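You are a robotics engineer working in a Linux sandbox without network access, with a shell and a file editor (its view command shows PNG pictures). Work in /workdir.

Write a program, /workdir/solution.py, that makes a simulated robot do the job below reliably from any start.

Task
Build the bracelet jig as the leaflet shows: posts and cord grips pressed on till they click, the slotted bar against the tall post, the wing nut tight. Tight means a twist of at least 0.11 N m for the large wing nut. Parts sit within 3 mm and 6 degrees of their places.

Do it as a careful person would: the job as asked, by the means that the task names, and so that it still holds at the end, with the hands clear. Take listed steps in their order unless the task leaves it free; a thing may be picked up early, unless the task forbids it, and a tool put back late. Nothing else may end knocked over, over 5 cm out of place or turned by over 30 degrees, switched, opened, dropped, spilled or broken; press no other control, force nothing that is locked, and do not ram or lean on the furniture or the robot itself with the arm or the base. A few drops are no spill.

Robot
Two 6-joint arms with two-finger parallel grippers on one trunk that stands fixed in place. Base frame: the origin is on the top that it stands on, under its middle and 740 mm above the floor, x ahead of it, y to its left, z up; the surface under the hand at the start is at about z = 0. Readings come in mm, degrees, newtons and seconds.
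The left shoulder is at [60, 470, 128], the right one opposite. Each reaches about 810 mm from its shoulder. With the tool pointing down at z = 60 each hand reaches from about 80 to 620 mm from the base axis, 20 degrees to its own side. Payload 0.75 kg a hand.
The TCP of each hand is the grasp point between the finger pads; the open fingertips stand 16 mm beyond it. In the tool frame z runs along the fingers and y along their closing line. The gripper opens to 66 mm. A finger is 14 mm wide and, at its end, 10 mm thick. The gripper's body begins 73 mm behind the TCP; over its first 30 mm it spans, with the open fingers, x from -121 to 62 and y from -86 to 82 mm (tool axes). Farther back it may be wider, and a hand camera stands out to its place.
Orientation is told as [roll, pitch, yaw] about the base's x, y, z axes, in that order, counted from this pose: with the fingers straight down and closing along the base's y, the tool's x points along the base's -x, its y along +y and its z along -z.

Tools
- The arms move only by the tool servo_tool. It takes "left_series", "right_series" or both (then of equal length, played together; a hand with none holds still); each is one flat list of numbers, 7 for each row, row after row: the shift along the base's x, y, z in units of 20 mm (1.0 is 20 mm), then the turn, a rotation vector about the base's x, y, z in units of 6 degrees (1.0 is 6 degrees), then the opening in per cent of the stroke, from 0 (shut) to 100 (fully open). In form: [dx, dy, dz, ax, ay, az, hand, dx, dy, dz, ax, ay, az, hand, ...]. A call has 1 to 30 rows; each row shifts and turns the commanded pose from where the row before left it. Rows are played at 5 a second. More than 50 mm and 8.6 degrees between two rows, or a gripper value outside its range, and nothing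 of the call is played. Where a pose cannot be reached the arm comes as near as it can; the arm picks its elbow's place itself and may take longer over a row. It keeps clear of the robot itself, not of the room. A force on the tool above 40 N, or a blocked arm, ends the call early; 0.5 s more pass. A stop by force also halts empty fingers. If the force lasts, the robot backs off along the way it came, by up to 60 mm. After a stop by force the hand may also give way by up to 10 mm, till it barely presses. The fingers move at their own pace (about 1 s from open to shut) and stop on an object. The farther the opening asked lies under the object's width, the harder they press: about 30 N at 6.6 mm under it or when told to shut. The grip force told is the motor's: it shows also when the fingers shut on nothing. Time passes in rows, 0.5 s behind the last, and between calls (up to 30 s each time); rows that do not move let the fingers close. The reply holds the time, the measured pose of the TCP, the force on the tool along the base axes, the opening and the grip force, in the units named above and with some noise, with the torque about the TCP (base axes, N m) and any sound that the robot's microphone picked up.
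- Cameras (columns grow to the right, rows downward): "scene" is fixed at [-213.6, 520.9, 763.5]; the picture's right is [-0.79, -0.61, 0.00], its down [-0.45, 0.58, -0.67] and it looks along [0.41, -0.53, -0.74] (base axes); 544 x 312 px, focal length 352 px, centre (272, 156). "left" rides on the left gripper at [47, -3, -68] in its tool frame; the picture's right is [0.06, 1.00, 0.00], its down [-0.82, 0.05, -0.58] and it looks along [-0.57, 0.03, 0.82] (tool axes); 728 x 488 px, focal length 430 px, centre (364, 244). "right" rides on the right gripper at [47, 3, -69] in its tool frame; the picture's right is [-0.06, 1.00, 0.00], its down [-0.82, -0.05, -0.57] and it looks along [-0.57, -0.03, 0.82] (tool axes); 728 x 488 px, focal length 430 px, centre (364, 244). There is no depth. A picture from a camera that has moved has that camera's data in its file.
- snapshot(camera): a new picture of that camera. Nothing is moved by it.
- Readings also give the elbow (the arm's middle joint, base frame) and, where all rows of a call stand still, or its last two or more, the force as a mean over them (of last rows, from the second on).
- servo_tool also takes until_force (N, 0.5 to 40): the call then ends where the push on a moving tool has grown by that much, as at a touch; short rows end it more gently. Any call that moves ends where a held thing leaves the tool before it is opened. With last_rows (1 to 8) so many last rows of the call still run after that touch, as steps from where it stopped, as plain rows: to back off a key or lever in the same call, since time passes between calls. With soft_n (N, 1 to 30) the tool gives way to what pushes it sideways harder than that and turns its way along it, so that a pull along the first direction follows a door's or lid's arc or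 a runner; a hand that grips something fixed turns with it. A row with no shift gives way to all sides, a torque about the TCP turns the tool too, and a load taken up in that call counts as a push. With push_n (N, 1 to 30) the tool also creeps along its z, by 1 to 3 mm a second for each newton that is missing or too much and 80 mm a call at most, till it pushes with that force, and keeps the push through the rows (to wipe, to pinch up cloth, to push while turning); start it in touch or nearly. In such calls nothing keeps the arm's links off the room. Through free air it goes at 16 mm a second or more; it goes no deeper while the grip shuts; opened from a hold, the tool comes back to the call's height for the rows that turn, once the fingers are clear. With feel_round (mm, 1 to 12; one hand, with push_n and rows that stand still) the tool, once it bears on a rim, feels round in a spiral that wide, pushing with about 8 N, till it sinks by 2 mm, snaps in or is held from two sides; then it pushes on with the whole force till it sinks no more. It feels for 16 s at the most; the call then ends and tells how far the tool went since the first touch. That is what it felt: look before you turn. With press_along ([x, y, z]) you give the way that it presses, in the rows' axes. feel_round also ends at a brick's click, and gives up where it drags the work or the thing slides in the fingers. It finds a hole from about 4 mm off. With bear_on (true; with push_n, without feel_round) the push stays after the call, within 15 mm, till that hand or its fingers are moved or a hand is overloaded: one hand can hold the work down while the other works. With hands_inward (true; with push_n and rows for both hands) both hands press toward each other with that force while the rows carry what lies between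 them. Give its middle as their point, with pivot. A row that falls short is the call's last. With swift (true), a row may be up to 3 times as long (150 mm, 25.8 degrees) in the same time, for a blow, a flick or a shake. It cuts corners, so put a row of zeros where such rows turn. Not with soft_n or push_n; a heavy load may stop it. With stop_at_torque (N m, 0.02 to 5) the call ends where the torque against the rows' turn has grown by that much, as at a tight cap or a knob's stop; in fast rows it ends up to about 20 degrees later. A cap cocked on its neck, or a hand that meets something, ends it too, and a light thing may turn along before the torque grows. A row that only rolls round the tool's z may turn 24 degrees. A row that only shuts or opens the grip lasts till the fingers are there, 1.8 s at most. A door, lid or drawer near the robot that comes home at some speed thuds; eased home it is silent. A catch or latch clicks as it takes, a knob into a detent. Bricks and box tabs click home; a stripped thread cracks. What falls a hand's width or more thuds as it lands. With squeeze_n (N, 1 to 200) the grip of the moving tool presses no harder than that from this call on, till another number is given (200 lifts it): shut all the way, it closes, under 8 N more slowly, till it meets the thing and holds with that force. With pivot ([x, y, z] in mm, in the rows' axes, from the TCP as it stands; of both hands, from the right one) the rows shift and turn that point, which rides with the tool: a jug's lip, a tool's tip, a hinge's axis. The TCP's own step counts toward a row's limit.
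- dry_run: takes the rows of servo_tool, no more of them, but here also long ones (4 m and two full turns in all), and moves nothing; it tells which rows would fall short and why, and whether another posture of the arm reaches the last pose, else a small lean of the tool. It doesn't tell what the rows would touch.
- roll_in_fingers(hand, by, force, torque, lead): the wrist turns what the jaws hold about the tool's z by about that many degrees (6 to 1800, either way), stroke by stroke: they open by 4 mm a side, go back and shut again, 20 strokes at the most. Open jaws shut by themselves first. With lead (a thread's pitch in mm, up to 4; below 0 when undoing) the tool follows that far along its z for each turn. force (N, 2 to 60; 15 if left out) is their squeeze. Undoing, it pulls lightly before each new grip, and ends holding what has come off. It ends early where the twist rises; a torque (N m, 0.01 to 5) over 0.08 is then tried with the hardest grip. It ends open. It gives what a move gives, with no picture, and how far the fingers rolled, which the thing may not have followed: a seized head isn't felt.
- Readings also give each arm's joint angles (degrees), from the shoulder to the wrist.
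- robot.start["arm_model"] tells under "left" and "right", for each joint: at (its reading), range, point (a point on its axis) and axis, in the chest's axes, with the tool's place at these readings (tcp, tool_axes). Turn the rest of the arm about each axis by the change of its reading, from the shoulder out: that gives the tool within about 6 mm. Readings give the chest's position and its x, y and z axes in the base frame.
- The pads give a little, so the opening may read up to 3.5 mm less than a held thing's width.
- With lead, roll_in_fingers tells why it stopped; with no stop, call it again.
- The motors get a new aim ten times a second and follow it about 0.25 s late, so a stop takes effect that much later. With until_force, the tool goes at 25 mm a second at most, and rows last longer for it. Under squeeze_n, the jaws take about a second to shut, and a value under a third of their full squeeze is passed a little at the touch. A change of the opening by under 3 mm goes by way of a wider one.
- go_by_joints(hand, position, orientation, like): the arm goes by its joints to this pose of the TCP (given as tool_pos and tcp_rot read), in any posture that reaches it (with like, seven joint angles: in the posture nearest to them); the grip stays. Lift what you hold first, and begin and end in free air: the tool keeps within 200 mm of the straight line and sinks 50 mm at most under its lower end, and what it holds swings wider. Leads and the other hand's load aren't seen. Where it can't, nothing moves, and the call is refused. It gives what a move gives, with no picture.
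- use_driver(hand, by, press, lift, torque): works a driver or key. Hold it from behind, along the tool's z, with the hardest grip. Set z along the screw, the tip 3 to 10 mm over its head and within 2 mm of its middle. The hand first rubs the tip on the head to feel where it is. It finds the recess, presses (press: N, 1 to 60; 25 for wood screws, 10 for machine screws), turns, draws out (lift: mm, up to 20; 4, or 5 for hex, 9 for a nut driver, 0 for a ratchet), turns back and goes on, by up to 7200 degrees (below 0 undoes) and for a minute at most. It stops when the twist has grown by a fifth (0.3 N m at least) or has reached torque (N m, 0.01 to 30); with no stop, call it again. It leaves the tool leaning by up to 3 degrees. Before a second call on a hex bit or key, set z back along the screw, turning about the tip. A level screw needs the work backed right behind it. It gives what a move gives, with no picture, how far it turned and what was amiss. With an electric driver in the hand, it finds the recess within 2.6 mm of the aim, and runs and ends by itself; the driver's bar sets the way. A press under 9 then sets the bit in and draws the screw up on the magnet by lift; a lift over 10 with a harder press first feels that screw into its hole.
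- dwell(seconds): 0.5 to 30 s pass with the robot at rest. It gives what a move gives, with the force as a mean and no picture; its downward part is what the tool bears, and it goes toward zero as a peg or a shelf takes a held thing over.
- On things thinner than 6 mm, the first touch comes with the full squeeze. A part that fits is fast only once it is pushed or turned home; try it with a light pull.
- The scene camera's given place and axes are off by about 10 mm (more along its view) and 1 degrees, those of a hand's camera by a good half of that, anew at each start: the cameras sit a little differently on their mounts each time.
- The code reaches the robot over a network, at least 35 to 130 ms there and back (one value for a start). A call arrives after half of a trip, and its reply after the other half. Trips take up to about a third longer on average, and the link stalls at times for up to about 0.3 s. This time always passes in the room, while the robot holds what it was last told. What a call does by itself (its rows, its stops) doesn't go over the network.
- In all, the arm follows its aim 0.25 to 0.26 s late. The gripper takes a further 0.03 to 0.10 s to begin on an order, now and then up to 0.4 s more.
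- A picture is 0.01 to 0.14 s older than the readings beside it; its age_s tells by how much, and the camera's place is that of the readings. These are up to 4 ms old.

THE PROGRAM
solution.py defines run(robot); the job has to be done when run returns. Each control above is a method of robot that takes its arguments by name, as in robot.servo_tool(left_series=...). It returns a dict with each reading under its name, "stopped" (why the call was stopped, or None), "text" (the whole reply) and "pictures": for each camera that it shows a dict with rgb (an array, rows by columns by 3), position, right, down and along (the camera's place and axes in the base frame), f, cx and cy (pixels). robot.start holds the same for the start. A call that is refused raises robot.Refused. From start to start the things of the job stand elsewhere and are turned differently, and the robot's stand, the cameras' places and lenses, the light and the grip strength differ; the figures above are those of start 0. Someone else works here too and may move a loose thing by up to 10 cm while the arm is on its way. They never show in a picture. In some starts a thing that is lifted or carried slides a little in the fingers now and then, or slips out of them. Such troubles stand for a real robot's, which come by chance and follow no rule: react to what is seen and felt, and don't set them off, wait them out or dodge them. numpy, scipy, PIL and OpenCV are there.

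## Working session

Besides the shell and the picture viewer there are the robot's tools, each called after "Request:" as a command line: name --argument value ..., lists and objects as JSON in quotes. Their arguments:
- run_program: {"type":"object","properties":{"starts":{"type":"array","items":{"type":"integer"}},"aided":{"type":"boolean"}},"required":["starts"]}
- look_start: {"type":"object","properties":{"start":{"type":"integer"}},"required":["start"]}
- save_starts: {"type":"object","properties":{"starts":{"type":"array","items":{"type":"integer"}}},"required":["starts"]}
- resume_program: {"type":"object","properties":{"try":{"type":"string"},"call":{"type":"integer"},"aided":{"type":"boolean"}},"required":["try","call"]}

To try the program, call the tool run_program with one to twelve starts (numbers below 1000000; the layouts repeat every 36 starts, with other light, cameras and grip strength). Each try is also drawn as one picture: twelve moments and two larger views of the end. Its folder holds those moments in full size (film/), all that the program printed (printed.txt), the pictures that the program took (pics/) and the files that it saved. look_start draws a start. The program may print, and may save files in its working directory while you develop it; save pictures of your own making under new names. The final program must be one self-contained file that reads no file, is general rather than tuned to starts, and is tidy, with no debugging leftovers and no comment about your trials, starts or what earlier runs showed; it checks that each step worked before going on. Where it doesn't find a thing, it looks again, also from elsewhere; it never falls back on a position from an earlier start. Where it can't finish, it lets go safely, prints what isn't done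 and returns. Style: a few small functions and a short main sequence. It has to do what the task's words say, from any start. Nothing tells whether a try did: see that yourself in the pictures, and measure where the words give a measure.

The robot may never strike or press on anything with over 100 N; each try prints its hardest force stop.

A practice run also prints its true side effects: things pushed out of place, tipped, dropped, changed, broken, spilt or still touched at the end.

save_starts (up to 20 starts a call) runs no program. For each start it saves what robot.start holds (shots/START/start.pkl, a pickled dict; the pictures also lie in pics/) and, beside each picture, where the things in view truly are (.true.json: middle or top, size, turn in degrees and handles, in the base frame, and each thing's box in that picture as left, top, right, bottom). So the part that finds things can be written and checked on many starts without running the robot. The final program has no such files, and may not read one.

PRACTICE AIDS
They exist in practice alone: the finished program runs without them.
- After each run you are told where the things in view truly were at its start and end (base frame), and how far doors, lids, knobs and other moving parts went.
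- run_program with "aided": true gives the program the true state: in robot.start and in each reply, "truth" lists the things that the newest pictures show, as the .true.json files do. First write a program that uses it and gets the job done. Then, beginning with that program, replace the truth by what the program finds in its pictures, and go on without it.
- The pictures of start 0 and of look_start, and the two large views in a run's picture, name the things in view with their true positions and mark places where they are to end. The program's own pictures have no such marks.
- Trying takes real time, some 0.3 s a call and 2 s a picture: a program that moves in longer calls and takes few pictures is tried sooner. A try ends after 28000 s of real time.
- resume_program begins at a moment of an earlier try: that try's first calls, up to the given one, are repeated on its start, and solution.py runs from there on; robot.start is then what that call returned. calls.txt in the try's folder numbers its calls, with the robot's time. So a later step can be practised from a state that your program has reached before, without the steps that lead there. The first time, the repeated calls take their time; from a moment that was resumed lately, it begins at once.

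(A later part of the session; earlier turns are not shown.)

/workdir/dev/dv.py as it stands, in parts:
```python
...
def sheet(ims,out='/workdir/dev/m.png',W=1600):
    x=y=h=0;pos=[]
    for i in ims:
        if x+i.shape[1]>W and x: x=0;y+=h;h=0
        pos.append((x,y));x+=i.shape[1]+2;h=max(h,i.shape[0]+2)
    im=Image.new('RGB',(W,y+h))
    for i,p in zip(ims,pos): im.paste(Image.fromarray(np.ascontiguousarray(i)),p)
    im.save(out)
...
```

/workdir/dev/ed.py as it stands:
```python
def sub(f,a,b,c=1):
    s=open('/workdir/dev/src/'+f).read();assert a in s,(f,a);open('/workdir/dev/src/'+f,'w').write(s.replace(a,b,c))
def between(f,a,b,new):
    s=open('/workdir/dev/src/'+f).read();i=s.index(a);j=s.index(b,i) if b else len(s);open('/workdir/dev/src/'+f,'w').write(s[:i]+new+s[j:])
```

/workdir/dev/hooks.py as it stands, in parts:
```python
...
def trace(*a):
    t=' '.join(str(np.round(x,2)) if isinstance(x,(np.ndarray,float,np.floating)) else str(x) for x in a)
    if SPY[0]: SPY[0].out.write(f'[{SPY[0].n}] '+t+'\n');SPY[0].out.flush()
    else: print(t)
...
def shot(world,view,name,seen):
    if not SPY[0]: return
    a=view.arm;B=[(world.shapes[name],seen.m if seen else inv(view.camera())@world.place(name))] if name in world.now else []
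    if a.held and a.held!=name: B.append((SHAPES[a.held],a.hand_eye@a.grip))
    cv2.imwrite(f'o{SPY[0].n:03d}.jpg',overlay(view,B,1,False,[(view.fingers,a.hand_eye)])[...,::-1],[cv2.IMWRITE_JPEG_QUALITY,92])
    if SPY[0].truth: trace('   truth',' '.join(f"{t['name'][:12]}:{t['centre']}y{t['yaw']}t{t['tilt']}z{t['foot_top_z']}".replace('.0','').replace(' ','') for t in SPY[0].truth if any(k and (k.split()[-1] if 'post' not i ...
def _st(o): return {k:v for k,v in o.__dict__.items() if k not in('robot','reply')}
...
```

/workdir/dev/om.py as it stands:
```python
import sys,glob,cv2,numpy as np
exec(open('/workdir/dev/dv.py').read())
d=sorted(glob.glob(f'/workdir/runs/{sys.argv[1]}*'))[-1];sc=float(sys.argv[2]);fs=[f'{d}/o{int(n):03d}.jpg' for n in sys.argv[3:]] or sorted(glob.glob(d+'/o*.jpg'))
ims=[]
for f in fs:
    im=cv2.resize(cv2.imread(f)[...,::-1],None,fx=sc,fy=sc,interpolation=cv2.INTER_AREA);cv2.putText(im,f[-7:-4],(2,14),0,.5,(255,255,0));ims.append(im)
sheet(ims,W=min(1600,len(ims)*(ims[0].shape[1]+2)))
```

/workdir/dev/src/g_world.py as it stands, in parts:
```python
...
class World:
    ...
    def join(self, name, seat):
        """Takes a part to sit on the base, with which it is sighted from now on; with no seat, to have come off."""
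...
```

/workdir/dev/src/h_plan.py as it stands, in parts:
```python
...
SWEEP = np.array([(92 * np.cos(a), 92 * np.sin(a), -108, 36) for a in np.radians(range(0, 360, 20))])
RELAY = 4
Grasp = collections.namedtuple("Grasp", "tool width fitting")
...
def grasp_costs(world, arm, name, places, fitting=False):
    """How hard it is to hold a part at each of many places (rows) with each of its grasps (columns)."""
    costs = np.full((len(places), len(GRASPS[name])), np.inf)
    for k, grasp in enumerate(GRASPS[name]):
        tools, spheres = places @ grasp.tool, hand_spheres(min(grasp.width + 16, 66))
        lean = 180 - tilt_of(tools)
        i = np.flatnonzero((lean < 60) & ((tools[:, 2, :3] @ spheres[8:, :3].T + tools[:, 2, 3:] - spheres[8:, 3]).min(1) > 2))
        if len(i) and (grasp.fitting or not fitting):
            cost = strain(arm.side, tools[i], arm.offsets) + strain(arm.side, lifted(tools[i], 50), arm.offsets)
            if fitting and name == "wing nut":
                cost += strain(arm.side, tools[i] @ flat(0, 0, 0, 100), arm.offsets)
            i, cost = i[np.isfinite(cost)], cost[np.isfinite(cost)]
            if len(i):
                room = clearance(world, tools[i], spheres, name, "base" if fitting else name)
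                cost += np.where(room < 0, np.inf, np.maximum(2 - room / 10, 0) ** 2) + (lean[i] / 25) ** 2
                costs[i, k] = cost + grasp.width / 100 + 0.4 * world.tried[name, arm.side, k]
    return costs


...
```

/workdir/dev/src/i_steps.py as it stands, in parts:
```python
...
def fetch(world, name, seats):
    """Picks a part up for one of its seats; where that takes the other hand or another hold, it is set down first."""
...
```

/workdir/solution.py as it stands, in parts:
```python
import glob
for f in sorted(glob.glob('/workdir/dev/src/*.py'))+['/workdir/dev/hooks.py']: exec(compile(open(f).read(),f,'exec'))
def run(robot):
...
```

```bash
cd /workdir/dev; python3 - <<'E'
from ed import *
sub('h_plan.py','''np.maximum(2 - room / 10, 0) ** 2) + (lean[i] / 25) ** 2
                costs[i, k] = cost + grasp.width / 100 + 0.4 * world.tried[name, arm.side, k]''','''np.maximum(2 - room / 10, 0) ** 2) + (lean[i] / (15 if fitting else 25)) ** 2
                costs[i, k] = cost + grasp.width / 60 + 0.4 * world.tried[name, arm.side, k]''')
sub('h_plan.py','RELAY = 4','RELAY = 3.5')
E
cat > build.py <<'E'
import glob,sys,re
src=''.join(open(f).read() for f in sorted(glob.glob('/workdir/dev/src/*.py')))
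if 'dev' in sys.argv: src+='\n'+open('/workdir/dev/hooks.py').read()+'\n'+''.join(open(f).read() for f in sys.argv[2:])
else: src=''.join(l for l in src.splitlines(True) if not l.rstrip().endswith('#dev'))
compile(src,'solution.py','exec');open('/workdir/solution.py','w').write(src);print(len(src.splitlines()),'lines')
E
python3 - <<'E'
s=open('/workdir/dev/hooks.py').read()
s=s.replace("if name in world.now else []","if name in world.now else []").replace("for k in (name,a.held))","for k in (name,a.held))")
open('/workdir/dev/hooks.py','w').write(s)
E
python3 build.py dev
```

```text
1434 lines
```

Request:
run_program --starts '[10,2]' --aided true

```text
start 10: the program crashed; ended at 578 s after 259 calls; force stops 0; side effects: none; picture: runs/041_start10/film.png
truly, at the start (base frame, mm): ruled jig base middle [243.0, -13.0, 27.0], turned -1.0 degrees; slotted jig bar middle [204.0, 145.0, 12.0], turned -88.0 degrees; nylon washer middle [225.0, -134.0, 18.0], turned -68.0 degrees; tall jig post middle [117.0, -225.0, 29.0], turned 122.0 degrees; large wing nut middle [308.0, -196.0, 8.0], turned 71.0 degrees; short jig post middle [40.0, 188.0, 23.0], turned 82.0 degrees; cord grip middle [103.0, 266.0, 12.0], turned -48.0 degrees; cord grip middle [207.0, -305.0, 12.0], turned 116.0 degrees; jig leaflet middle [502.0, 138.0, 133.0], turned -96.0 degrees; hardware rest middle [235.0, -159.0, 8.0], turned -68.0 degrees; masking tape roll middle [570.0, 450.0, 12.0], turned -90.0 degrees
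truly, at the end (base frame, mm): ruled jig base middle [246.0, -5.0, 27.0], turned 0.0 degrees; slotted jig bar middle [256.0, -5.0, 42.0], turned 0.0 degrees; tall jig post middle [151.0, -6.0, 59.0], turned 0.0 degrees; short jig post middle [40.0, 188.0, 23.0], turned 82.0 degrees; cord grip middle [103.0, 266.0, 12.0], turned -48.0 degrees; hardware rest middle [235.0, -159.0, 8.0], turned -69.0 degrees; sealed paste pot middle [550.0, 550.0, 42.0], turned -90.0 degrees; masking tape roll middle [570.0, 450.0, 12.0], turned -90.0 degrees; jig leaflet middle [502.0, 138.0, 133.0], turned -96.0 degrees
the bar is not where it was
the left arm was stopped: stopped in row 7 (left hand): the held thing left the tool; the commanded pose is now the measured one
the fingers missed the nut's hub
Traceback (most recent call last):
  File "solution.py", line 1368, in run
    build(world)
    ~~~~~^^^^^^^
  File "solution.py", line 1356, in build
    step(world, name)
    ~~~~^^^^^^^^^^^^^
  File "solution.py", line 1313, in screw_on
    arm, down = start_nut(world, name), False
                ~~~~~~~~~^^^^^^^^^^^^^
  File "solution.py", line 1264, in start_nut
    arm, seat = fetch(world, name, seats_for(name))
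                ~~~~~^^^^^^^^^^^^^^^^^^^^^^^^^^^^^^
  File "solution.py", line 1137, in fetch
    costs = transfer_costs(world, name, world.place(name)[None], goals, True)[0]
                                        ~~~~~~~~~~~^^^^^^
  File "solution.py", line 667, in place
    return self.now[name].m
           ~~~~~~~~^^^^^^
KeyError: 'wing nut'

start 2: the program ran to its end; ended at 916 s after 511 calls; force stops 0; side effects: none; picture: runs/041_start2/film.png
truly, at the start (base frame, mm): ruled jig base middle [90.0, -50.0, 27.0], turned -90.0 degrees; slotted jig bar middle [266.0, 61.0, 12.0], turned 29.0 degrees; nylon washer middle [217.0, -85.0, 18.0], turned -63.0 degrees; tall jig post middle [8.0, -115.0, 29.0], turned -56.0 degrees; large wing nut middle [164.0, -249.0, 8.0], turned 100.0 degrees; short jig post middle [26.0, 179.0, 23.0], turned -161.0 degrees; cord grip middle [180.0, 337.0, 12.0], turned 137.0 degrees; cord grip middle [16.0, -228.0, 12.0], turned 64.0 degrees; jig leaflet middle [498.0, -74.0, 133.0], turned -93.0 degrees; hardware rest middle [229.0, -109.0, 8.0], turned -63.0 degrees; masking tape roll middle [570.0, 350.0, 12.0], turned -90.0 degrees
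truly, at the end (base frame, mm): ruled jig base middle [93.0, -57.0, 27.0], turned -90.0 degrees; slotted jig bar middle [93.0, -68.0, 41.0], turned -90.0 degrees; nylon washer middle [93.0, -99.0, 42.0], turned 72.0 degrees; tall jig post middle [92.0, 38.0, 59.0], turned -89.0 degrees; large wing nut middle [93.0, -99.0, 52.0], turned -121.0 degrees; short jig post middle [93.0, -154.0, 65.0], turned 91.0 degrees; cord grip middle [92.0, 38.0, 90.0], turned -90.0 degrees; cord grip middle [93.0, -154.0, 91.0], turned -89.0 degrees; sealed paste pot middle [550.0, 450.0, 42.0], turned -90.0 degrees; masking tape roll middle [570.0, 350.0, 12.0], turned -90.0 degrees; hardware rest middle [229.0, -109.0, 8.0], turned -63.0 degrees
the green grip did not go onto its seat
The jig is built.
```

```bash
cd /workdir/dev; cat > tr.sh <<'E'
#!/bin/bash
# usage: tr.sh run from_call to_call [v]
d=$(ls -d /workdir/runs/$1* | tail -1); grep -v -e "  try" -e "  rating" $d/trace.txt | sed -e 's/array(//g' -e 's/np.float64//g' -e 's/  */ /g' -e 's/\[ /[/g' -e 's/, / /g' -e 's/ servo//' | awk -v a=${2:-0} -v b=${3:-99999} -v v=$4 '{n=$1; gsub(/[^0-9]/,"",n); if(n+0>=a && n+0<=b && (v!="" || $1 !~ /^#/ || $0 ~ /heard|stop|short by/)) print}' | cut -c1-${W:-200}
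E
cat > ts.sh <<'E'
#!/bin/bash
# summary of a try
./tr.sh $1 ${2:-0} ${3:-99999} | grep -E "TROUBLE|SEATED|press |twists|option|shift|enter|workplace|stopped|thud|crack|fetch.*inf" | sed -e 's/the commanded.*//' -e 's/ d\[.*->.* w/ w/' | cut -c1-150
E
chmod +x ts.sh; ./ts.sh 041_start2; echo; ./ts.sh 041_start10
```

```text
[27] workplace 12.78 15.59 388
[27] fetch tall post 1.35 inf
[27] option tall post right 53 18 170.0
[45] enter [0.38 1.03 16.82] [0.48 -2.3 2.75]
[47] press tall post 14 1 [0.87 -1.19 -0.38]
[51] SEATED tall post 0.88 [0.29 -0.13 -0.01 -0.13 -0.3 0.13]
[51] fetch bar 1.46 inf
[51] option bar left 12 42 180.0
[114] SEATED bar 0.94 [-0.15 0.17 0.14 0.8 -0.02 0.03]
[114] fetch washer 2.64 inf
[114] option washer right 42 22 180.0
[142] SEATED washer 0.82 [-0.06 -0.27 -0.49 -0.36 0.02 -0.46]
[142] fetch wing nut 1.1 inf
[142] option wing nut right 54 33 180.0
[164] enter [-0.28 0.77 13.81] [-0.56 -0.04 6.96]
 #275 r n23 w11.2 stopped in row 11 (right hand): the torque grew by the amount asked; 
[294] twists [0.13 0.02 0.02 0.03 -0.01 0.02 0.14 0.2 0.25 0.29]
[297] shift short post left 54 0.6 [210. 30. 0.] 120.0 0.0
[315] fetch short post 0.6 inf
[315] option short post right 18 18 180.0
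[334] enter [0.54 0.7 16.53] [-0.37 -2.19 5.64]
[336] press short post 14 1 [0.07 -1.86 -0.19]
[340] SEATED short post 0.94 [1.06 0.26 0.07 0.4 -1.33 -0.02]
[340] fetch red grip 1.47 inf
[340] option red grip left 18 24.4 180.0
[359] enter [0.16 -0.23 14.63] [-0.06 1.05 4.81]
[361] press red grip 14 1 [-0.12 0.67 -0.31]
[365] SEATED red grip 0.81 [0.05 -0.09 0.13 -0.44 -0.1 -0.11]
[365] fetch green grip 1.41 inf
[365] option green grip right 19 24.4 170.0
[385] enter [0.96 0.57 13.78] [0.48 1.24 8.58]
[391] enter [0.09 0.84 15.4 ] [-0.59 1.8 8.88]
[401] enter [-0.09 0.95 16.56] [-0.39 0.97 8.76]
[409] enter [0.09 0.88 15.42] [-0.09 0.97 8.45]
[423] enter [-0.35 0.42 14.3 ] [-1.36 0.47 8.66]
[434] enter [0.02 0.77 15.7 ] [-0.6 1.07 8.97]
[443] enter [-0.34 0.72 16.35] [-0.74 1.04 8.88]
[444] TROUBLE the green grip did not go onto its seat
[482] fetch green grip 1.65 inf
[482] option green grip right 126 49 180.0
[502] enter [0.03 0.46 14.17] [0.31 -1.09 3.17]
[504] press green grip 14 0 [0.2 -1.02 2.38]
[505] press green grip 22 0 [0.28 -1.01 2.28]
[506] press green grip 30 0 [0.36 -0.91 2.18]
[510] SEATED green grip 0.83 [0.39 -0.14 0.08 -0.47 -1.13 0.19]

[27] workplace 6.93 11.39 216
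[27] fetch tall post 0.6 inf
[27] option tall post right 18 18 180.0
[41] enter [-0.27 1.45 16.25] [-0.74 0.01 3.85]
[43] press tall post 14 1 [-0.84 0.2 0.06]
[47] SEATED tall post 0.92 [-0.01 0.19 -0.04 0.19 0.02 -0.03]
[47] fetch bar 1.46 inf
[47] option bar left 12 42 180.0
[53] TROUBLE the bar is not where it was
[82] workplace 8.2 11.82 473
[82] fetch bar 2.42 inf
[82] option bar left 1 42 170.0
 #94 l n26 w0.0 stopped in row 7 (left hand): the held thing left the tool; 
[94] TROUBLE the left arm was stopped: stopped in row 7 (left hand): the held thing left the tool; 
[123] workplace 8.79 12.36 476
[123] fetch bar 3.01 inf
[123] option bar left 11 42 170.0
[171] SEATED bar 0.93 [-0.73 0.12 0.15 0.75 -0.22 0.01]
[171] fetch washer 2.64 inf
[171] option washer right 52 22 180.0
[192] SEATED washer 0.9 [-0.13 0.07 -0.42 -0.72 -0.15 -0.28]
[192] fetch wing nut 1.1 inf
[192] option wing nut right 18 33 180.0
[208] enter [0.89 0.44 14.8 ] [0.77 1.82 4.95]
[229] TROUBLE the fingers missed the nut's hub
```

View /workdir/runs/041_start2/film.png

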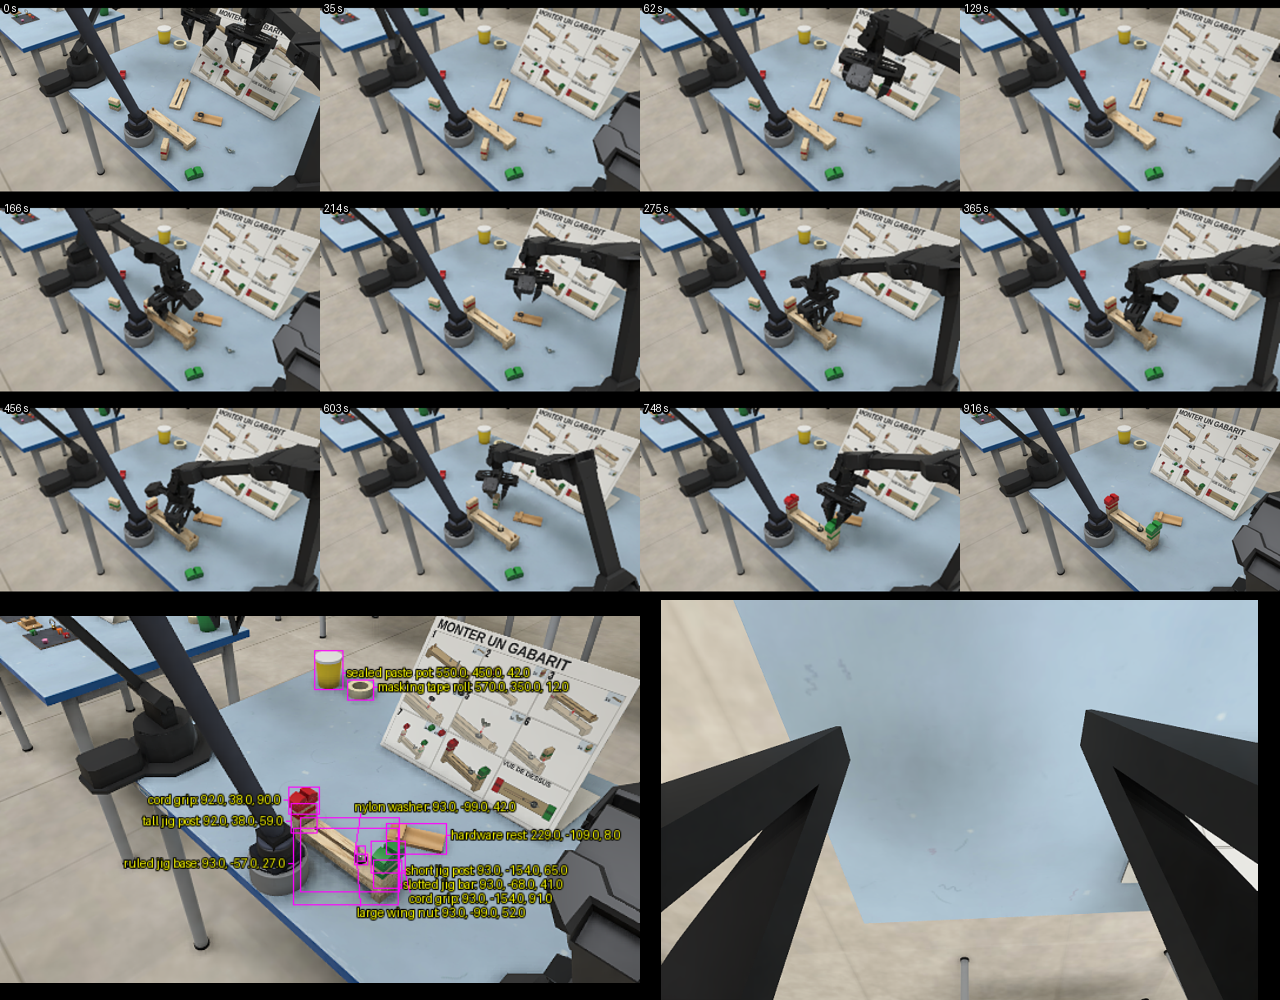

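```bash
cd /workdir/dev; ls ../runs/041_start2/pics | tail -4; W=230 ./tr.sh 041_start2 498 511 v | grep -v "^\[.*held"; ./tr.sh 041_start2 | grep heard | sed 's/ d\[.*->.* w/ w/'; ./tr.sh 041_start2 165 297 | grep -E "nut |hub" | grep -v truth | paste - - | cut -c1-130
```

```text
546_right.json
546_right.png
555_right.json
555_right.png
 #498 r n1 d[1. 0.8 -0.2] -> [101.3 -155.5 110.4] [-1.3 11.2 93.1] F[-0.8 -2.2 1.5] Tz0.04 w48.1 
 #499 r n1 d[0.4 0.8 -0.1] -> [101.8 -154.8 110.3] [-1.4 11.0 93.1] F[-0.2 -3.6 1.3] Tz0.0 w48.1 
 #500 r n3 d[-0.3 -0.8 0.8] -> [101.8 -154.7 110.2] [-1.3 11.0 93.4] F[0.0 2.5 2.9] Tz-0.04 w48.1 
[501] look base ([0.82 0.42]) [-0.62 0.06 1.44 -0.2  1.09 0.05]))
[501] truth ruledjigba:[93,-57,27]y-90t0z[0,54] cordgrip:[92,38,90]y-90t0z[78,102] cordgrip:[93,-152,102]y-90t8z[88,116]
[501] miss [0.1 -0.03 -0.83 -0.37 -0.55 0.32]
 #502 r n5 d[-0.1 -0.8 -13.2] -> [102.1 -155.7 99.3] [-0.9 12.7 93.8] F[0.1 -3.3 2.2] Tz0.06 w48.1 
[502] enter [0.03 0.46 14.17] [0.31 -1.09 3.17]
 #503 r n1 d[-0. -0.9 -4.1] -> [102.0 -155.7 98.8] [-0.9 12.6 93.8] F[0.2 2.2 11.9] Tz-0.05 w48.1 
 #504 r n3 d[-0.4 -2. -6.2] -> [102.0 -155.7 98.5] [-0.8 12.5 93.9] F[-1.9 -6.1 18.2] Tz-0.05 w48.1 
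[504] press green grip 14 0 [0.2 -1.02 2.38]
 #505 r n3 d[-0.4 -1.6 -5.5] -> [102.1 -155.7 98.4] [-0.7 12.5 93.9] F[-0.8 -7.2 30.3] Tz-0.11 w48.1 
[505] press green grip 22 0 [0.28 -1.01 2.28]
 #506 r n3 d[-0.3 -1.7 -5.2] -> [102.2 -155.6 98.3] [-0.5 12.5 94.0] F[-0.6 -9.7 35.9] Tz-0.09 w48.1 
[506] press green grip 30 0 [0.36 -0.91 2.18]
 #507 r n3 d[1.6 6.3 22. ] -> [102.1 -155.5 98.7] [-0.4 12.4 94.1] F[0.4 3.7 6.8] Tz-0.11 w48.1 
 #508 r n1 d[-0. 0. 0.] -> [102.1 -155.7 98.6] [-0.3 12.5 94.6] F[-0.3 4.5 2.5] Tz-0.01 w63.3 
 #509 r n3 d[-0.2 0.3 49. ] -> [102.2 -157.9 139.8] [-0.2 13.0 94.6] F[-1.2 0.3 -5.4] Tz0.01 w63.3 
[510] look base ([0.81 0.82]) [-0.77 -0.06 0.04 -0.56 0.44 -0.17]))
[510] truth ruledjigba:[93,-57,27]y-90t0z[0,54]
[510] SEATED green grip 0.83 [0.39 -0.14 0.08 -0.47 -1.13 0.19]
[510] CHECKPOINT [-0.3 0.9 -0.4 2.8 -0.1 -0.4 0.1 0. -0. 0.2 -0.6 -0. ] [0.2 0.2 -0.5 0.7 -2.1 2.4 -0.4 -0.4 -0.1 -0.3 -0.5 0.1]
[510] travel right [260. -470. 240.] 18
 #511 r n19 d[147.8 -318.8 93.8] -> [249.8 -473.4 242.4] [-0.9 1.9 2.0] F[6.2 0.1 4.2] Tz-0.02 w63.3 
 #47 r n3 w17.2 heard: snap
 #336 r n3 w16.9 heard: snap
 #361 l n3 w24.0 heard: snap
[169] nut 0.82 ((5.0) -90 (-89.5))	[172] hub 11.9 [0.8 -0.35 1.41 -0.25 -0.06 -0.09]
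[179] nut 0.78 ((4.2) 23 (-89.5))	[182] hub 12.2 [-0.39 0.7 1.5 -0.22 0.06 0.34]
[188] nut 0.79 ((3.6) 24 (-89.6))	[192] hub 11.6 [0.28 0.74 0. 0.06 -0.09 0.28]
[198] nut 0.8 ((3.2) 23 (-89.6))	[200] hub 11.7 [-0.31 -0.69 0.63 -0.03 0.17 -0.11]
[206] nut 0.78 ((2.7) 23 (-89.4))	[208] hub 11.8 [0.62 -0.65 1.3 -0.21 0.63 -0.24]
[214] nut 0.81 ((2.3) 22 (-89.4))	[218] hub 11.5 [0.55 1.11 -0.71 -0.01 -0.36 -0.16]
[224] nut 0.82 ((1.9) 22 (-89.8))	[226] hub 11.6 [1.25 -0.86 0.25 -0.2 0.16 0.47]
[232] nut 0.8 ((1.4) 23 (-89.6))	[236] hub 11.7 [1.11 0.64 1.4 -0.62 0.73 -0.35]
[242] nut 0.82 ((0.8) 22 (-89.9))	[247] hub 11.4 [0.26 0.53 -0.18 0.31 -0.31 0.18]
[253] nut 0.79 ((0.1) 23 (-89.8))	[255] hub 11.7 [0.09 -0.09 0.8 0.06 0.14 -0.57]
[261] nut 0.76 ((-0.5) 23 (-89.9))	[264] hub 11.5 [0.39 -1.15 0.06 0.24 0. 0.57]
[270] nut 0.8 ((-0.7) 23 (-89.7))	[273] hub 11.7 [0.08 -0.16 1.15 0.11 0.2 -0.94]
[279] nut 0.84 ((-0.5) 154 (-89.4))	[283] hub 11.3 [0.2 -0.01 -0.38 -0.17 0.13 -0.17]
```

```bash
cd /workdir/dev; W=200 ./tr.sh 041_start2 52 114 | grep -v -e "travel" | cut -c1-170; python3 om.py 041_start2 0.5 $(ls ../runs/041_start2/o*.jpg | sed 's/.*o\([0-9]*\).jpg/\1/' | awk '$1>60 && $1<115' | tail -8) 384 400 501 510
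```

```text
[55] look bar ([0.97 0.72]) [-2.39 -0.45 -0.79 0.31 0.36 -0.23]))
[55] truth slottedjig:[266,61,12]y29t0z[0,23]
[57] look bar ([0.96 0.74]) [-0.5  -0.27 -0.12 0.11 0.38 -0.24]))
[57] truth slottedjig:[266,61,12]y29t0z[0,23]
[59] grip 40.7 [-0.15 0.08 -0.58 0.05 0.19 -0.24]
[61] held bar 0.92 [-0.23 -0.05 -0.51 -0.41 0.37 -0.01]
[61] look None None
[61] truth slottedjig:[266,64,33]y29t0z[21,45]
[63] held bar 0.94 [0.16 0.1 -0.34 0.34 -0.17 0.01]
[63] look base ([0.88 0.29]) [-0.31 -0.53 0.55 -0.24 -0.23 0.06]))
[63] truth ruledjigba:[90,-49,27]y-90t0z[0,54] slottedjig:[137,-64,90]y-90t1z[78,102]
[63] miss [1.16 47.94 21.33 0.12 -0.12 -0.18]
[74] held bar 0.94 [-0.12 -0.08 0.15 -0.14 0.12 0.04]
[74] look base ([0.85 0.13]) [0.38 0.08 0.65 0.27 -0.06 -0.29]))
[74] truth ruledjigba:[90,-49,27]y-90t0z[0,54] slottedjig:[89,-61,63]y-90t1z[50,75]
[74] miss [-2.43 -0.89 -6.16 -0.52 0.93 0.14]
[84] held bar 0.92 [-0.05 -0. -0.01 -0.03 -0.02 0.03]
[84] look base ([0.83 0.17]) [0.26 -0.06 0.18 -0.08 -0.  -0.05]))
[84] truth ruledjigba:[90,-49,27]y-90t0z[0,54] slottedjig:[88,-62,71]y-90t0z[59,83]
[84] miss [-0.76 -1.91 2.32 -0.55 0. 0.09]
[94] held bar 0.93 [-0.02 0.02 0.02 0.09 0.03 0.01]
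[94] look base ([0.87 0.15]) [0.06 0.4  0.14 0.12 0.07 0.06]))
[94] truth ruledjigba:[90,-49,27]y-90t0z[0,54] slottedjig:[89,-62,68]y-90t0z[56,80]
[94] miss [-1.13 -0.89 -0.87 -0.28 0.05 -0.34]
[104] held bar 0.94 [0.02 -0. 0.03 -0.05 0.02 0.01]
[104] look base ([0.9  0.15]) [0.08 0.22 0.25 -0.08 0.03 0.02]))
[104] truth ruledjigba:[90,-49,27]y-90t0z[0,54] slottedjig:[90,-61,67]y-90t1z[55,79]
[104] miss [-2.23 0.32 -2.2 -0.12 0.34 0.17]
[109] held bar 0.91 [-0.29 -0.02 -0.11 -0. -0.12 -0.01]
[109] look base ([0.87 0.12]) [0.31 -0.62 0.12 -0.31 -0.01 0.18]))
[109] truth ruledjigba:[90,-49,27]y-90t0z[0,54] slottedjig:[89,-61,44]y-90t1z[32,55]
[114] look base ([0.91 0.7 ]) [-3.36 0.85 0.18 0.5  0.27 0.11]))
[114] truth ruledjigba:[90,-46,27]y-90t0z[0,54]
[114] SEATED bar 0.94 [-0.15 0.17 0.14 0.8 -0.02 0.03]
[114] CHECKPOINT [-0.4 1.2 -0.8 2.9 0.1 -0.3 -0.1 0.1 -0.1 0.2 -0.5 -0. ] [0.1 0.1 -0.4 0.7 -2.1 2.4 -0.1 -0.1 -0. -0.2 -0.5 0.1]
[114] fetch washer 2.64 inf
[114] option washer right 42 22 180.0
```

```bash
cd /workdir/dev; W=230 ./tr.sh 041_start2 366 402 | grep -E "held|truth|grip " | cut -c1-170 | sed 's/ruledjig[^ ]*//'; W=230 ./tr.sh 041_start2 483 502 | grep -E "held|truth|grip " | sed 's/ruledjig[^ ]*//' | cut -c1-170;  python3 om.py 041_start2 0.7 384 501 358 510
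```

```text
[369] look green grip ([0.75 0.98]) [0.36 0.06 -0.61 -0.16 -0.06 -0.18]))
[369] truth cordgrip:[92,37,90]y-90t0z[78,102] cordgrip:[16,-228,12]y64t0z[0,24]
[371] look green grip ([0.74 1. ]) [0.19 0.55 -1.31 0.29 -0.12 -0.06]))
[371] truth cordgrip:[92,37,90]y-90t0z[78,102] cordgrip:[16,-228,12]y64t0z[0,24]
[373] grip 23.8 [-0.82 0.48 1.89 -0.19 0.03 -0.23]
[375] held green grip 0.62 [0. 0.45 -1.11 0.66 0.1 0.18]
[375] truth cordgrip:[92,37,90]y-90t0z[78,102] cordgrip:[17,-230,36]y64t0z[24,49]
[378] held green grip 0.72 [-0.07 -0.45 -1.85 -0.07 0.28 -0.11]
[378] truth  cordgrip:[92,37,90]y-90t0z[78,102] cordgrip:[92,-151,125]y-90t2z[112,138]
[384] held green grip 0.71 [0.04 0.2 -0.2 0.78 -0.14 -0.01]
[384] truth  cordgrip:[92,37,90]y-90t0z[78,102] cordgrip:[94,-152,104]y-90t1z[92,117]
[387] held green grip 0.72 [0.09 -0.23 0.26 -0.97 -0.28 0.05]
[387] truth  cordgrip:[92,37,90]y-90t0z[78,102] cordgrip:[94,-150,105]y-90t1z[93,118]
[390] held green grip 0.72 [0.01 -0.08 0.1 -0.28 -0.02 -0.02]
[390] truth  cordgrip:[92,37,90]y-90t0z[78,102] cordgrip:[93,-152,106]y-89t1z[93,118]
[393] held green grip 0.72 [-0.06 0. 0. 0.02 0.19 -0.01]
[393] truth  cordgrip:[92,37,90]y-90t0z[78,102] cordgrip:[93,-150,106]y-89t1z[93,118]
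[400] held green grip 0.73 [0.09 0.02 -0.02 0.09 -0.28 0. ]
[400] truth  cordgrip:[92,37,90]y-90t0z[78,102] cordgrip:[93,-152,107]y-89t1z[95,119]
[484] look green grip ([0.83 0.98]) [0.06 0.28 -1.22 -0.06 0.14 0.06]))
[484] truth cordgrip:[92,38,90]y-90t0z[78,102] cordgrip:[16,-228,12]y64t0z[0,24]
[486] look green grip ([0.82 0.99]) [-0.23 0.38 -0.8  -0.09 0.31 0.05]))
[486] truth cordgrip:[92,38,90]y-90t0z[78,102] cordgrip:[16,-228,12]y64t0z[0,24]
[488] grip 48.1 [-1.13 0.08 0.5 -0.04 -0.2 -0.22]
[490] held green grip 0.62 [-0.02 -0.03 1.81 0.27 8.14 -0.08]
[490] truth cordgrip:[92,38,90]y-90t0z[78,102] cordgrip:[17,-230,36]y64t0z[24,48]
[493] held green grip 0.6 [0.19 -0.28 -0.04 -1.26 -0.44 0.42]
[493] truth  cordgrip:[92,38,90]y-90t0z[78,102] cordgrip:[94,-152,123]y-89t8z[109,136]
[501] held green grip 0.6 [0.04 -0.06 0.14 -0.28 0. 0.06]
[501] truth  cordgrip:[92,38,90]y-90t0z[78,102] cordgrip:[93,-152,102]y-90t8z[88,116]
```

View /workdir/dev/m.png

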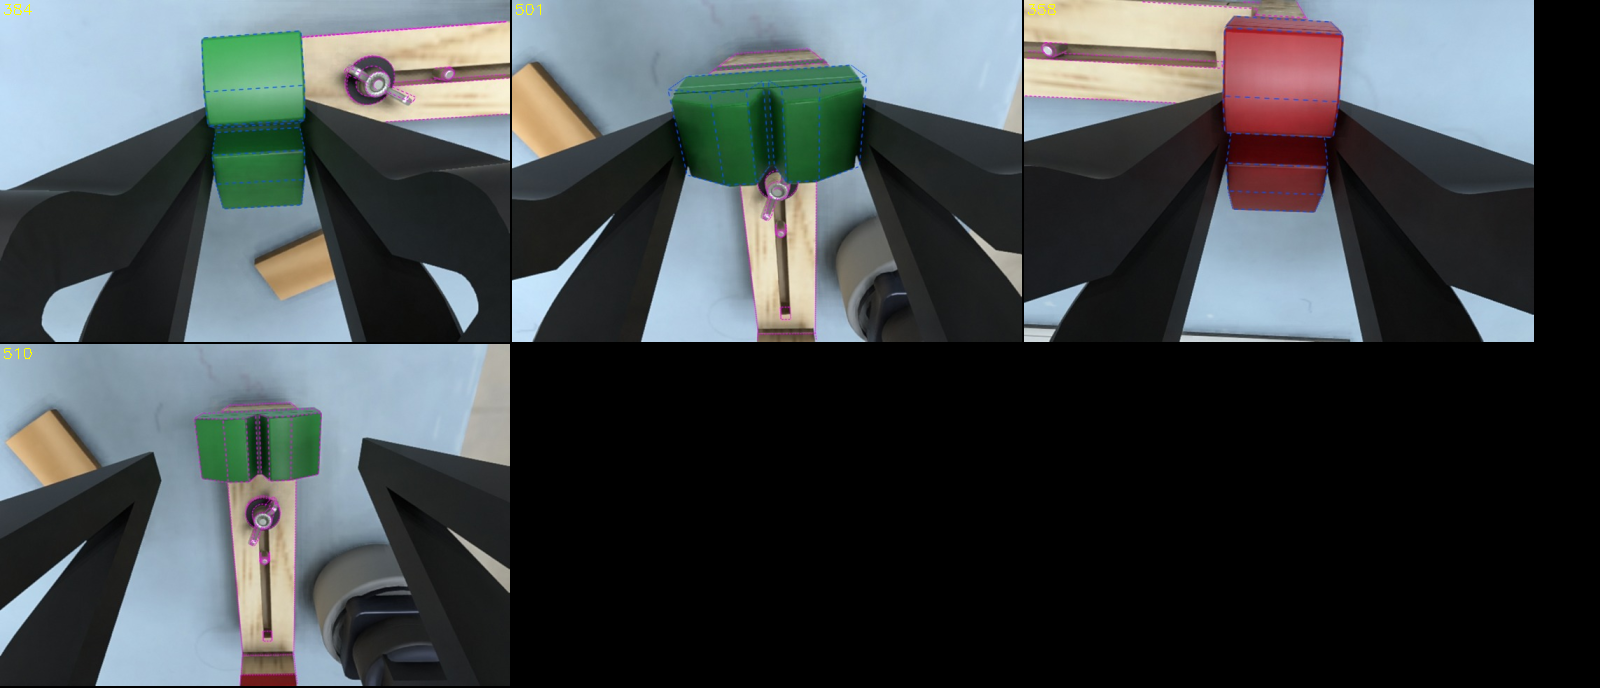

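```bash
cd /workdir/dev; python3 - <<'E'
exec(open('/workdir/dev/dv.py').read())
d='/workdir/runs/041_start2/'
fs=sorted(glob.glob(d+'pics/*.png'));os_=sorted(glob.glob(d+'o*.jpg'))
import re
sn=[l for l in open(d+'calls.txt') if 'snapshot' in l]
print(len(fs),len(sn),sn[-1][:100],fs[-1])
calls=[int(l.split()[0].strip(':')) for l in sn];fs=[f for f in fs if '000_' not in f];M=dict(zip(calls,fs))
ims=[]
for c,box_ in((371,(200,60,560,330)),(486,(200,60,560,330)),(490,(190,40,550,310)),(375,(190,40,550,310)),(346,(200,60,560,330)),(344,(200,60,560,330))):
    c=min(M,key=lambda k:abs(k-c));im=np.array(Image.open(M[c]).convert('RGB'));x0,y0,x1,y1=box_
    im=(255*(im[y0:y1,x0:x1]/255.)**.65).astype('uint8');ims.append(cv2.resize(im,None,fx=1.47,fy=1.47,interpolation=cv2.INTER_CUBIC))
sheet(ims)
E
```

```text
108 105 510 910.4 s snapshot
 /workdir/runs/041_start2/pics/555_right.png
```

View /workdir/dev/m.png

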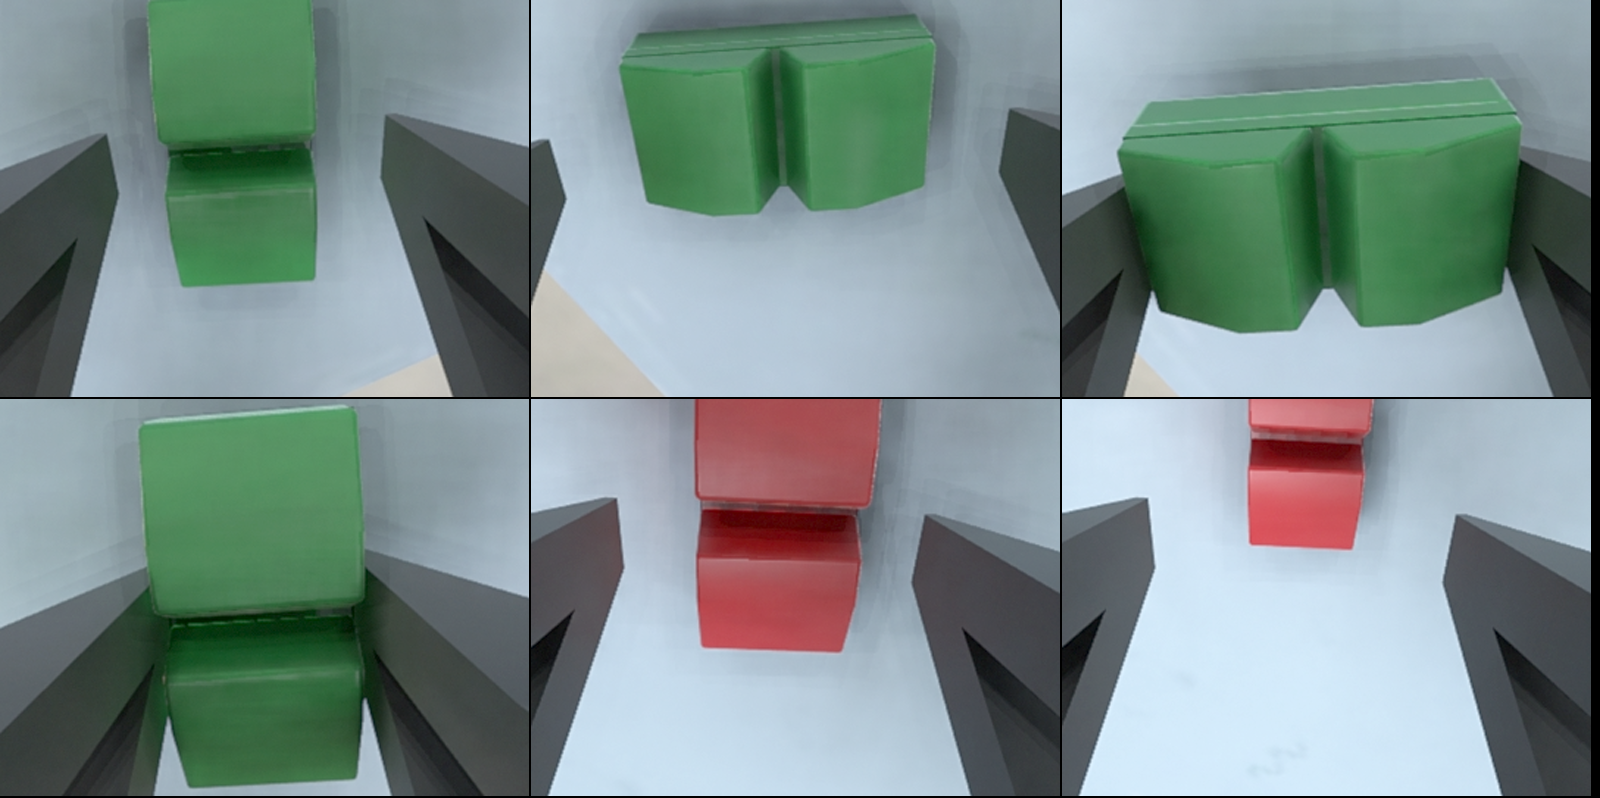

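```bash
cd /workdir/dev; W=130 ./tr.sh 041_start2 74 94 v | grep -E "#|miss"; W=150 ./tr.sh 041_start10 205 231 v | grep -v -e travel -e "look base"; python3 om.py 041_start10 0.7 $(ls ../runs/041_start10/o*.jpg | sed 's/.*o\([0-9]*\).jpg/\1/' | awk '$1>205' )
```

```text
[74] miss [-2.43 -0.89 -6.16 -0.52 0.93 0.14]
 #75 l n1 d[0.5 -4.1 14.7] -> [89.3 -51.5 80.7] [-2.6 0.2 -88.7] F[0.4 -6.0 -4.0] Tz-0.03 w40.7 
 #76 l n1 d[-0.9 -0.1 4. ] -> [89.9 -54.4 88.5] [-2.5 -1.3 -88.7] F[1.3 -17.4 0.4] Tz-0.04 w40.7 
 #77 l n1 d[-1.6 4.9 -18.7] -> [88.1 -51.1 85.6] [-2.4 -0.2 -88.9] F[0.5 1.8 2.3] Tz0.06 w40.7 
 #78 l n1 d[1.6 -2.1 0. ] -> [88.1 -50.8 82.7] [-2.4 0.2 -89.0] F[-1.1 7.7 0.4] Tz-0.03 w40.7 
 #79 l n1 d[0.4 -1.4 0.1] -> [88.1 -51.4 81.9] [-2.4 0.0 -88.9] F[-0.9 9.9 0.2] Tz-0.02 w40.7 
 #80 l n1 d[-0.1 -1. 14.8] -> [88.3 -51.9 82.1] [-2.4 -0.1 -88.9] F[0.2 -2.3 -4.4] Tz0.03 w40.7 
 #81 l n1 d[0.2 -0.2 6.9] -> [87.6 -52.2 86.5] [-2.8 -0.4 -88.7] F[-0.6 -3.1 -7.1] Tz-0.03 w40.7 
 #82 l n1 d[0.9 0.1 -0. ] -> [87.8 -52.1 87.2] [-2.8 -0.4 -88.7] F[-0.8 -0.9 -6.2] Tz0.0 w40.7 
 #83 l n3 d[-1.7 2.7 -13.9] -> [86.7 -51.5 87.5] [-3.0 -0.3 -88.8] F[-1.2 7.3 -1.5] Tz0.04 w40.7 
[84] miss [-0.76 -1.91 2.32 -0.55 0. 0.09]
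 #85 l n1 d[2.6 -1.2 0.1] -> [88.0 -52.6 87.7] [-2.9 -0.6 -88.7] F[0.8 -7.1 2.5] Tz-0.03 w40.7 
 #86 l n1 d[-0.7 1.8 -11.1] -> [88.8 -51.2 83.6] [-2.7 -0.2 -88.7] F[1.1 -2.3 3.1] Tz0.0 w40.7 
 #87 l n1 d[-0.3 -1. 0. ] -> [88.8 -50.8 79.5] [-2.7 0.2 -88.7] F[-0.9 11.4 -0.3] Tz0.0 w40.7 
 #88 l n1 d[-0.3 -3.1 22.8] -> [89.7 -52.1 84.5] [-2.3 -0.3 -88.6] F[0.6 -1.9 -5.7] Tz-0.02 w40.7 
 #89 l n1 d[-1.3 -0.5 0. ] -> [87.8 -53.8 87.8] [-2.2 -0.7 -88.7] F[-0.1 -0.2 -6.0] Tz-0.01 w40.7 
 #90 l n1 d[1.3 3.3 -9.7] -> [86.9 -52.3 84.5] [-2.6 -0.5 -89.3] F[-0.3 -13.6 1.3] Tz0.0 w40.7 
 #91 l n1 d[1.6 0.4 -0. ] -> [88.3 -50.9 84.1] [-2.6 -0.2 -89.1] F[-0.5 7.5 -3.9] Tz-0.01 w40.7 
 #92 l n1 d[0.3 -1.7 0.1] -> [88.7 -51.1 84.3] [-2.5 -0.2 -89.1] F[-0.6 4.6 -2.5] Tz-0.03 w40.7 
 #93 l n3 d[-2.3 3.1 -5.2] -> [87.8 -51.2 84.3] [-2.8 -0.3 -89.2] F[-0.5 -0.9 -1.3] Tz0.04 w40.7 
[94] miss [-1.13 -0.89 -0.87 -0.28 0.05 -0.34]
 #205 r n1 d[0.3 1.6 -22.4] -> [279.2 -5.7 82.2] [0.4 -2.4 96.7] F[-1.8 -1.3 1.8] Tz0.01 w31.9 
 #206 r n3 d[-0.7 0.8 2.6] -> [279.3 -5.5 81.8] [0.4 -2.4 96.7] F[-4.1 -9.6 -0.8] Tz-0.01 w31.9 
[207] held wing nut 0.84 [-0.04 -0.14 0.2 -0.2 0.15 0.08]
[207] truth ruledjigba:[241,-10,27]y0t0z[0,54] largewingn:[284,-9,67]y0t1z[59,75]
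[207] miss [0.61 -0.14 -0.2 -0.19 0.26 0.23]
 #208 r n5 d[-0.7 -1.5 -18.4] -> [279.3 -3.8 71.9] [0.8 -1.7 96.6] F[-6.3 -11.5 8.5] Tz0.0 w31.9 
[208] enter [0.89 0.44 14.8 ] [0.77 1.82 4.95]
 #209 r n12 d[0. -0. 0.] {'stop_at_torque': 0.1} -> [279.4 -3.6 71.4] [1.5 0.8 7.1] F[3.2 4.3 9.8] Tz0.0 w31.9 
 #210 r n3 d[0.9 3.7 7.6] -> [279.4 -3.6 71.5] [1.4 0.7 7.0] F[-1.0 -4.0 1.1] Tz-0.02 w31.9 
 #211 r n1 d[-0. -0. 0.] -> [277.8 -2.9 71.8] [1.4 0.7 7.0] F[-1.3 -4.1 0.5] Tz0.02 w47.9 
 #212 r n14 d[0. -0. 0.] -> [278.2 -1.7 70.5] [0.2 -1.7 114.4] F[-4.2 -8.1 -1.1] Tz-0.02 w47.9 
[213] truth ruledjigba:[242,-8,27]y0t0z[0,54]
[213] nut 0.83 ((5.0) -89 (-0.2))
 #214 r n3 d[0. -0. 0.] -> [278.5 -1.1 70.5] [0.6 -1.7 97.8] F[-2.5 -5.7 -0.6] Tz-0.01 w47.9 
 #215 r n1 d[2.4 -2.1 6.2] -> [280.8 -3.9 70.6] [0.8 -1.3 97.4] F[1.0 2.7 -1.8] Tz-0.05 w47.9 
 #216 r n1 d[-2.1 0.9 -0. ] -> [280.7 -4.2 70.7] [0.8 -1.3 97.3] F[-0.7 0.5 -2.2] Tz-0.02 w47.9 
 #217 r n1 d[-0.5 1.4 0. ] -> [280.3 -4.0 70.9] [0.8 -1.3 97.4] F[1.5 2.5 -1.4] Tz0.01 w47.9 
 #218 r n1 d[-0. -0. 0.] -> [280.3 -4.0 70.9] [0.8 -1.3 97.5] F[-1.0 -2.0 0.3] Tz-0.01 w12.1 
[218] hub 12.1 [0.46 -0.53 1.19 -0.13 -0.13 0.06]
 #219 r n3 d[-0.7 -4.9 -29.2] -> [280.5 -2.7 70.4] [0.7 -1.2 97.5] F[-6.7 -14.4 18.5] Tz0.03 w12.1 
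 #220 r n23 d[0. -0. 0.] {'stop_at_torque': 0.08} -> [281.0 -1.3 69.6] [-0.8 1.0 -85.7] F[1.9 1.8 19.1] Tz0.04 w12.2 
 #221 r n3 d[2.7 7.1 21.3] -> [281.2 -1.4 69.9] [-0.9 0.9 -85.7] F[-5.3 -13.2 0.0] Tz-0.02 w12.2 
 #222 r n1 d[0. 0. 0.] -> [281.1 -0.3 69.5] [-0.8 1.2 -85.8] F[1.7 4.8 2.1] Tz0.02 w48.1 
 #223 r n25 d[0. 0. 0.] -> [281.8 0.8 69.4] [0.1 -1.2 113.8] F[1.7 1.6 2.6] Tz0.03 w48.1 
[224] truth ruledjigba:[243,-6,27]y0t0z[0,54]
[224] nut 0.81 ((4.7) -91 (0.0))
 #225 r n3 d[0. 0. 0.] -> [280.9 -0.7 66.8] [0.7 -0.8 96.1] F[-1.8 -4.8 -0.1] Tz-0.02 w48.1 
 #226 r n1 d[0.4 -2.6 10.8] -> [280.6 -1.9 67.6] [1.0 -0.9 95.1] F[6.3 14.8 -1.2] Tz0.03 w48.1 
 #227 r n1 d[2.3 1.8 7.2] -> [280.7 -2.5 71.6] [0.9 -1.0 95.0] F[1.0 1.9 -6.0] Tz0.0 w48.1 
 #228 r n1 d[1.4 1.6 0.1] -> [282.3 -1.8 73.0] [0.4 -1.1 95.1] F[1.0 2.1 -3.8] Tz-0.02 w48.1 
 #229 r n1 d[0. 0. -0.] -> [283.3 0.9 78.3] [0.1 -1.9 95.1] F[0.1 0.9 -3.2] Tz-0.04 w1.7 
[229] hub 1.7 [-2.86 -1.67 -6.29 0.56 -0.9 0.04]
[229] TROUBLE the fingers missed the nut's hub
 #230 l n1 d[-0. 0. 0.] -> [256.2 470.0 243.5] [-0.5 0.2 5.2] F[1.2 -0.2 0.0] Tz0.04 w65.8 
 #231 r n3 d[-1.9 1.2 -9.4] -> [283.6 1.7 78.2] [0.0 -2.0 95.0] F[-5.0 -12.1 -1.9] Tz-0.03 w1.7 
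```

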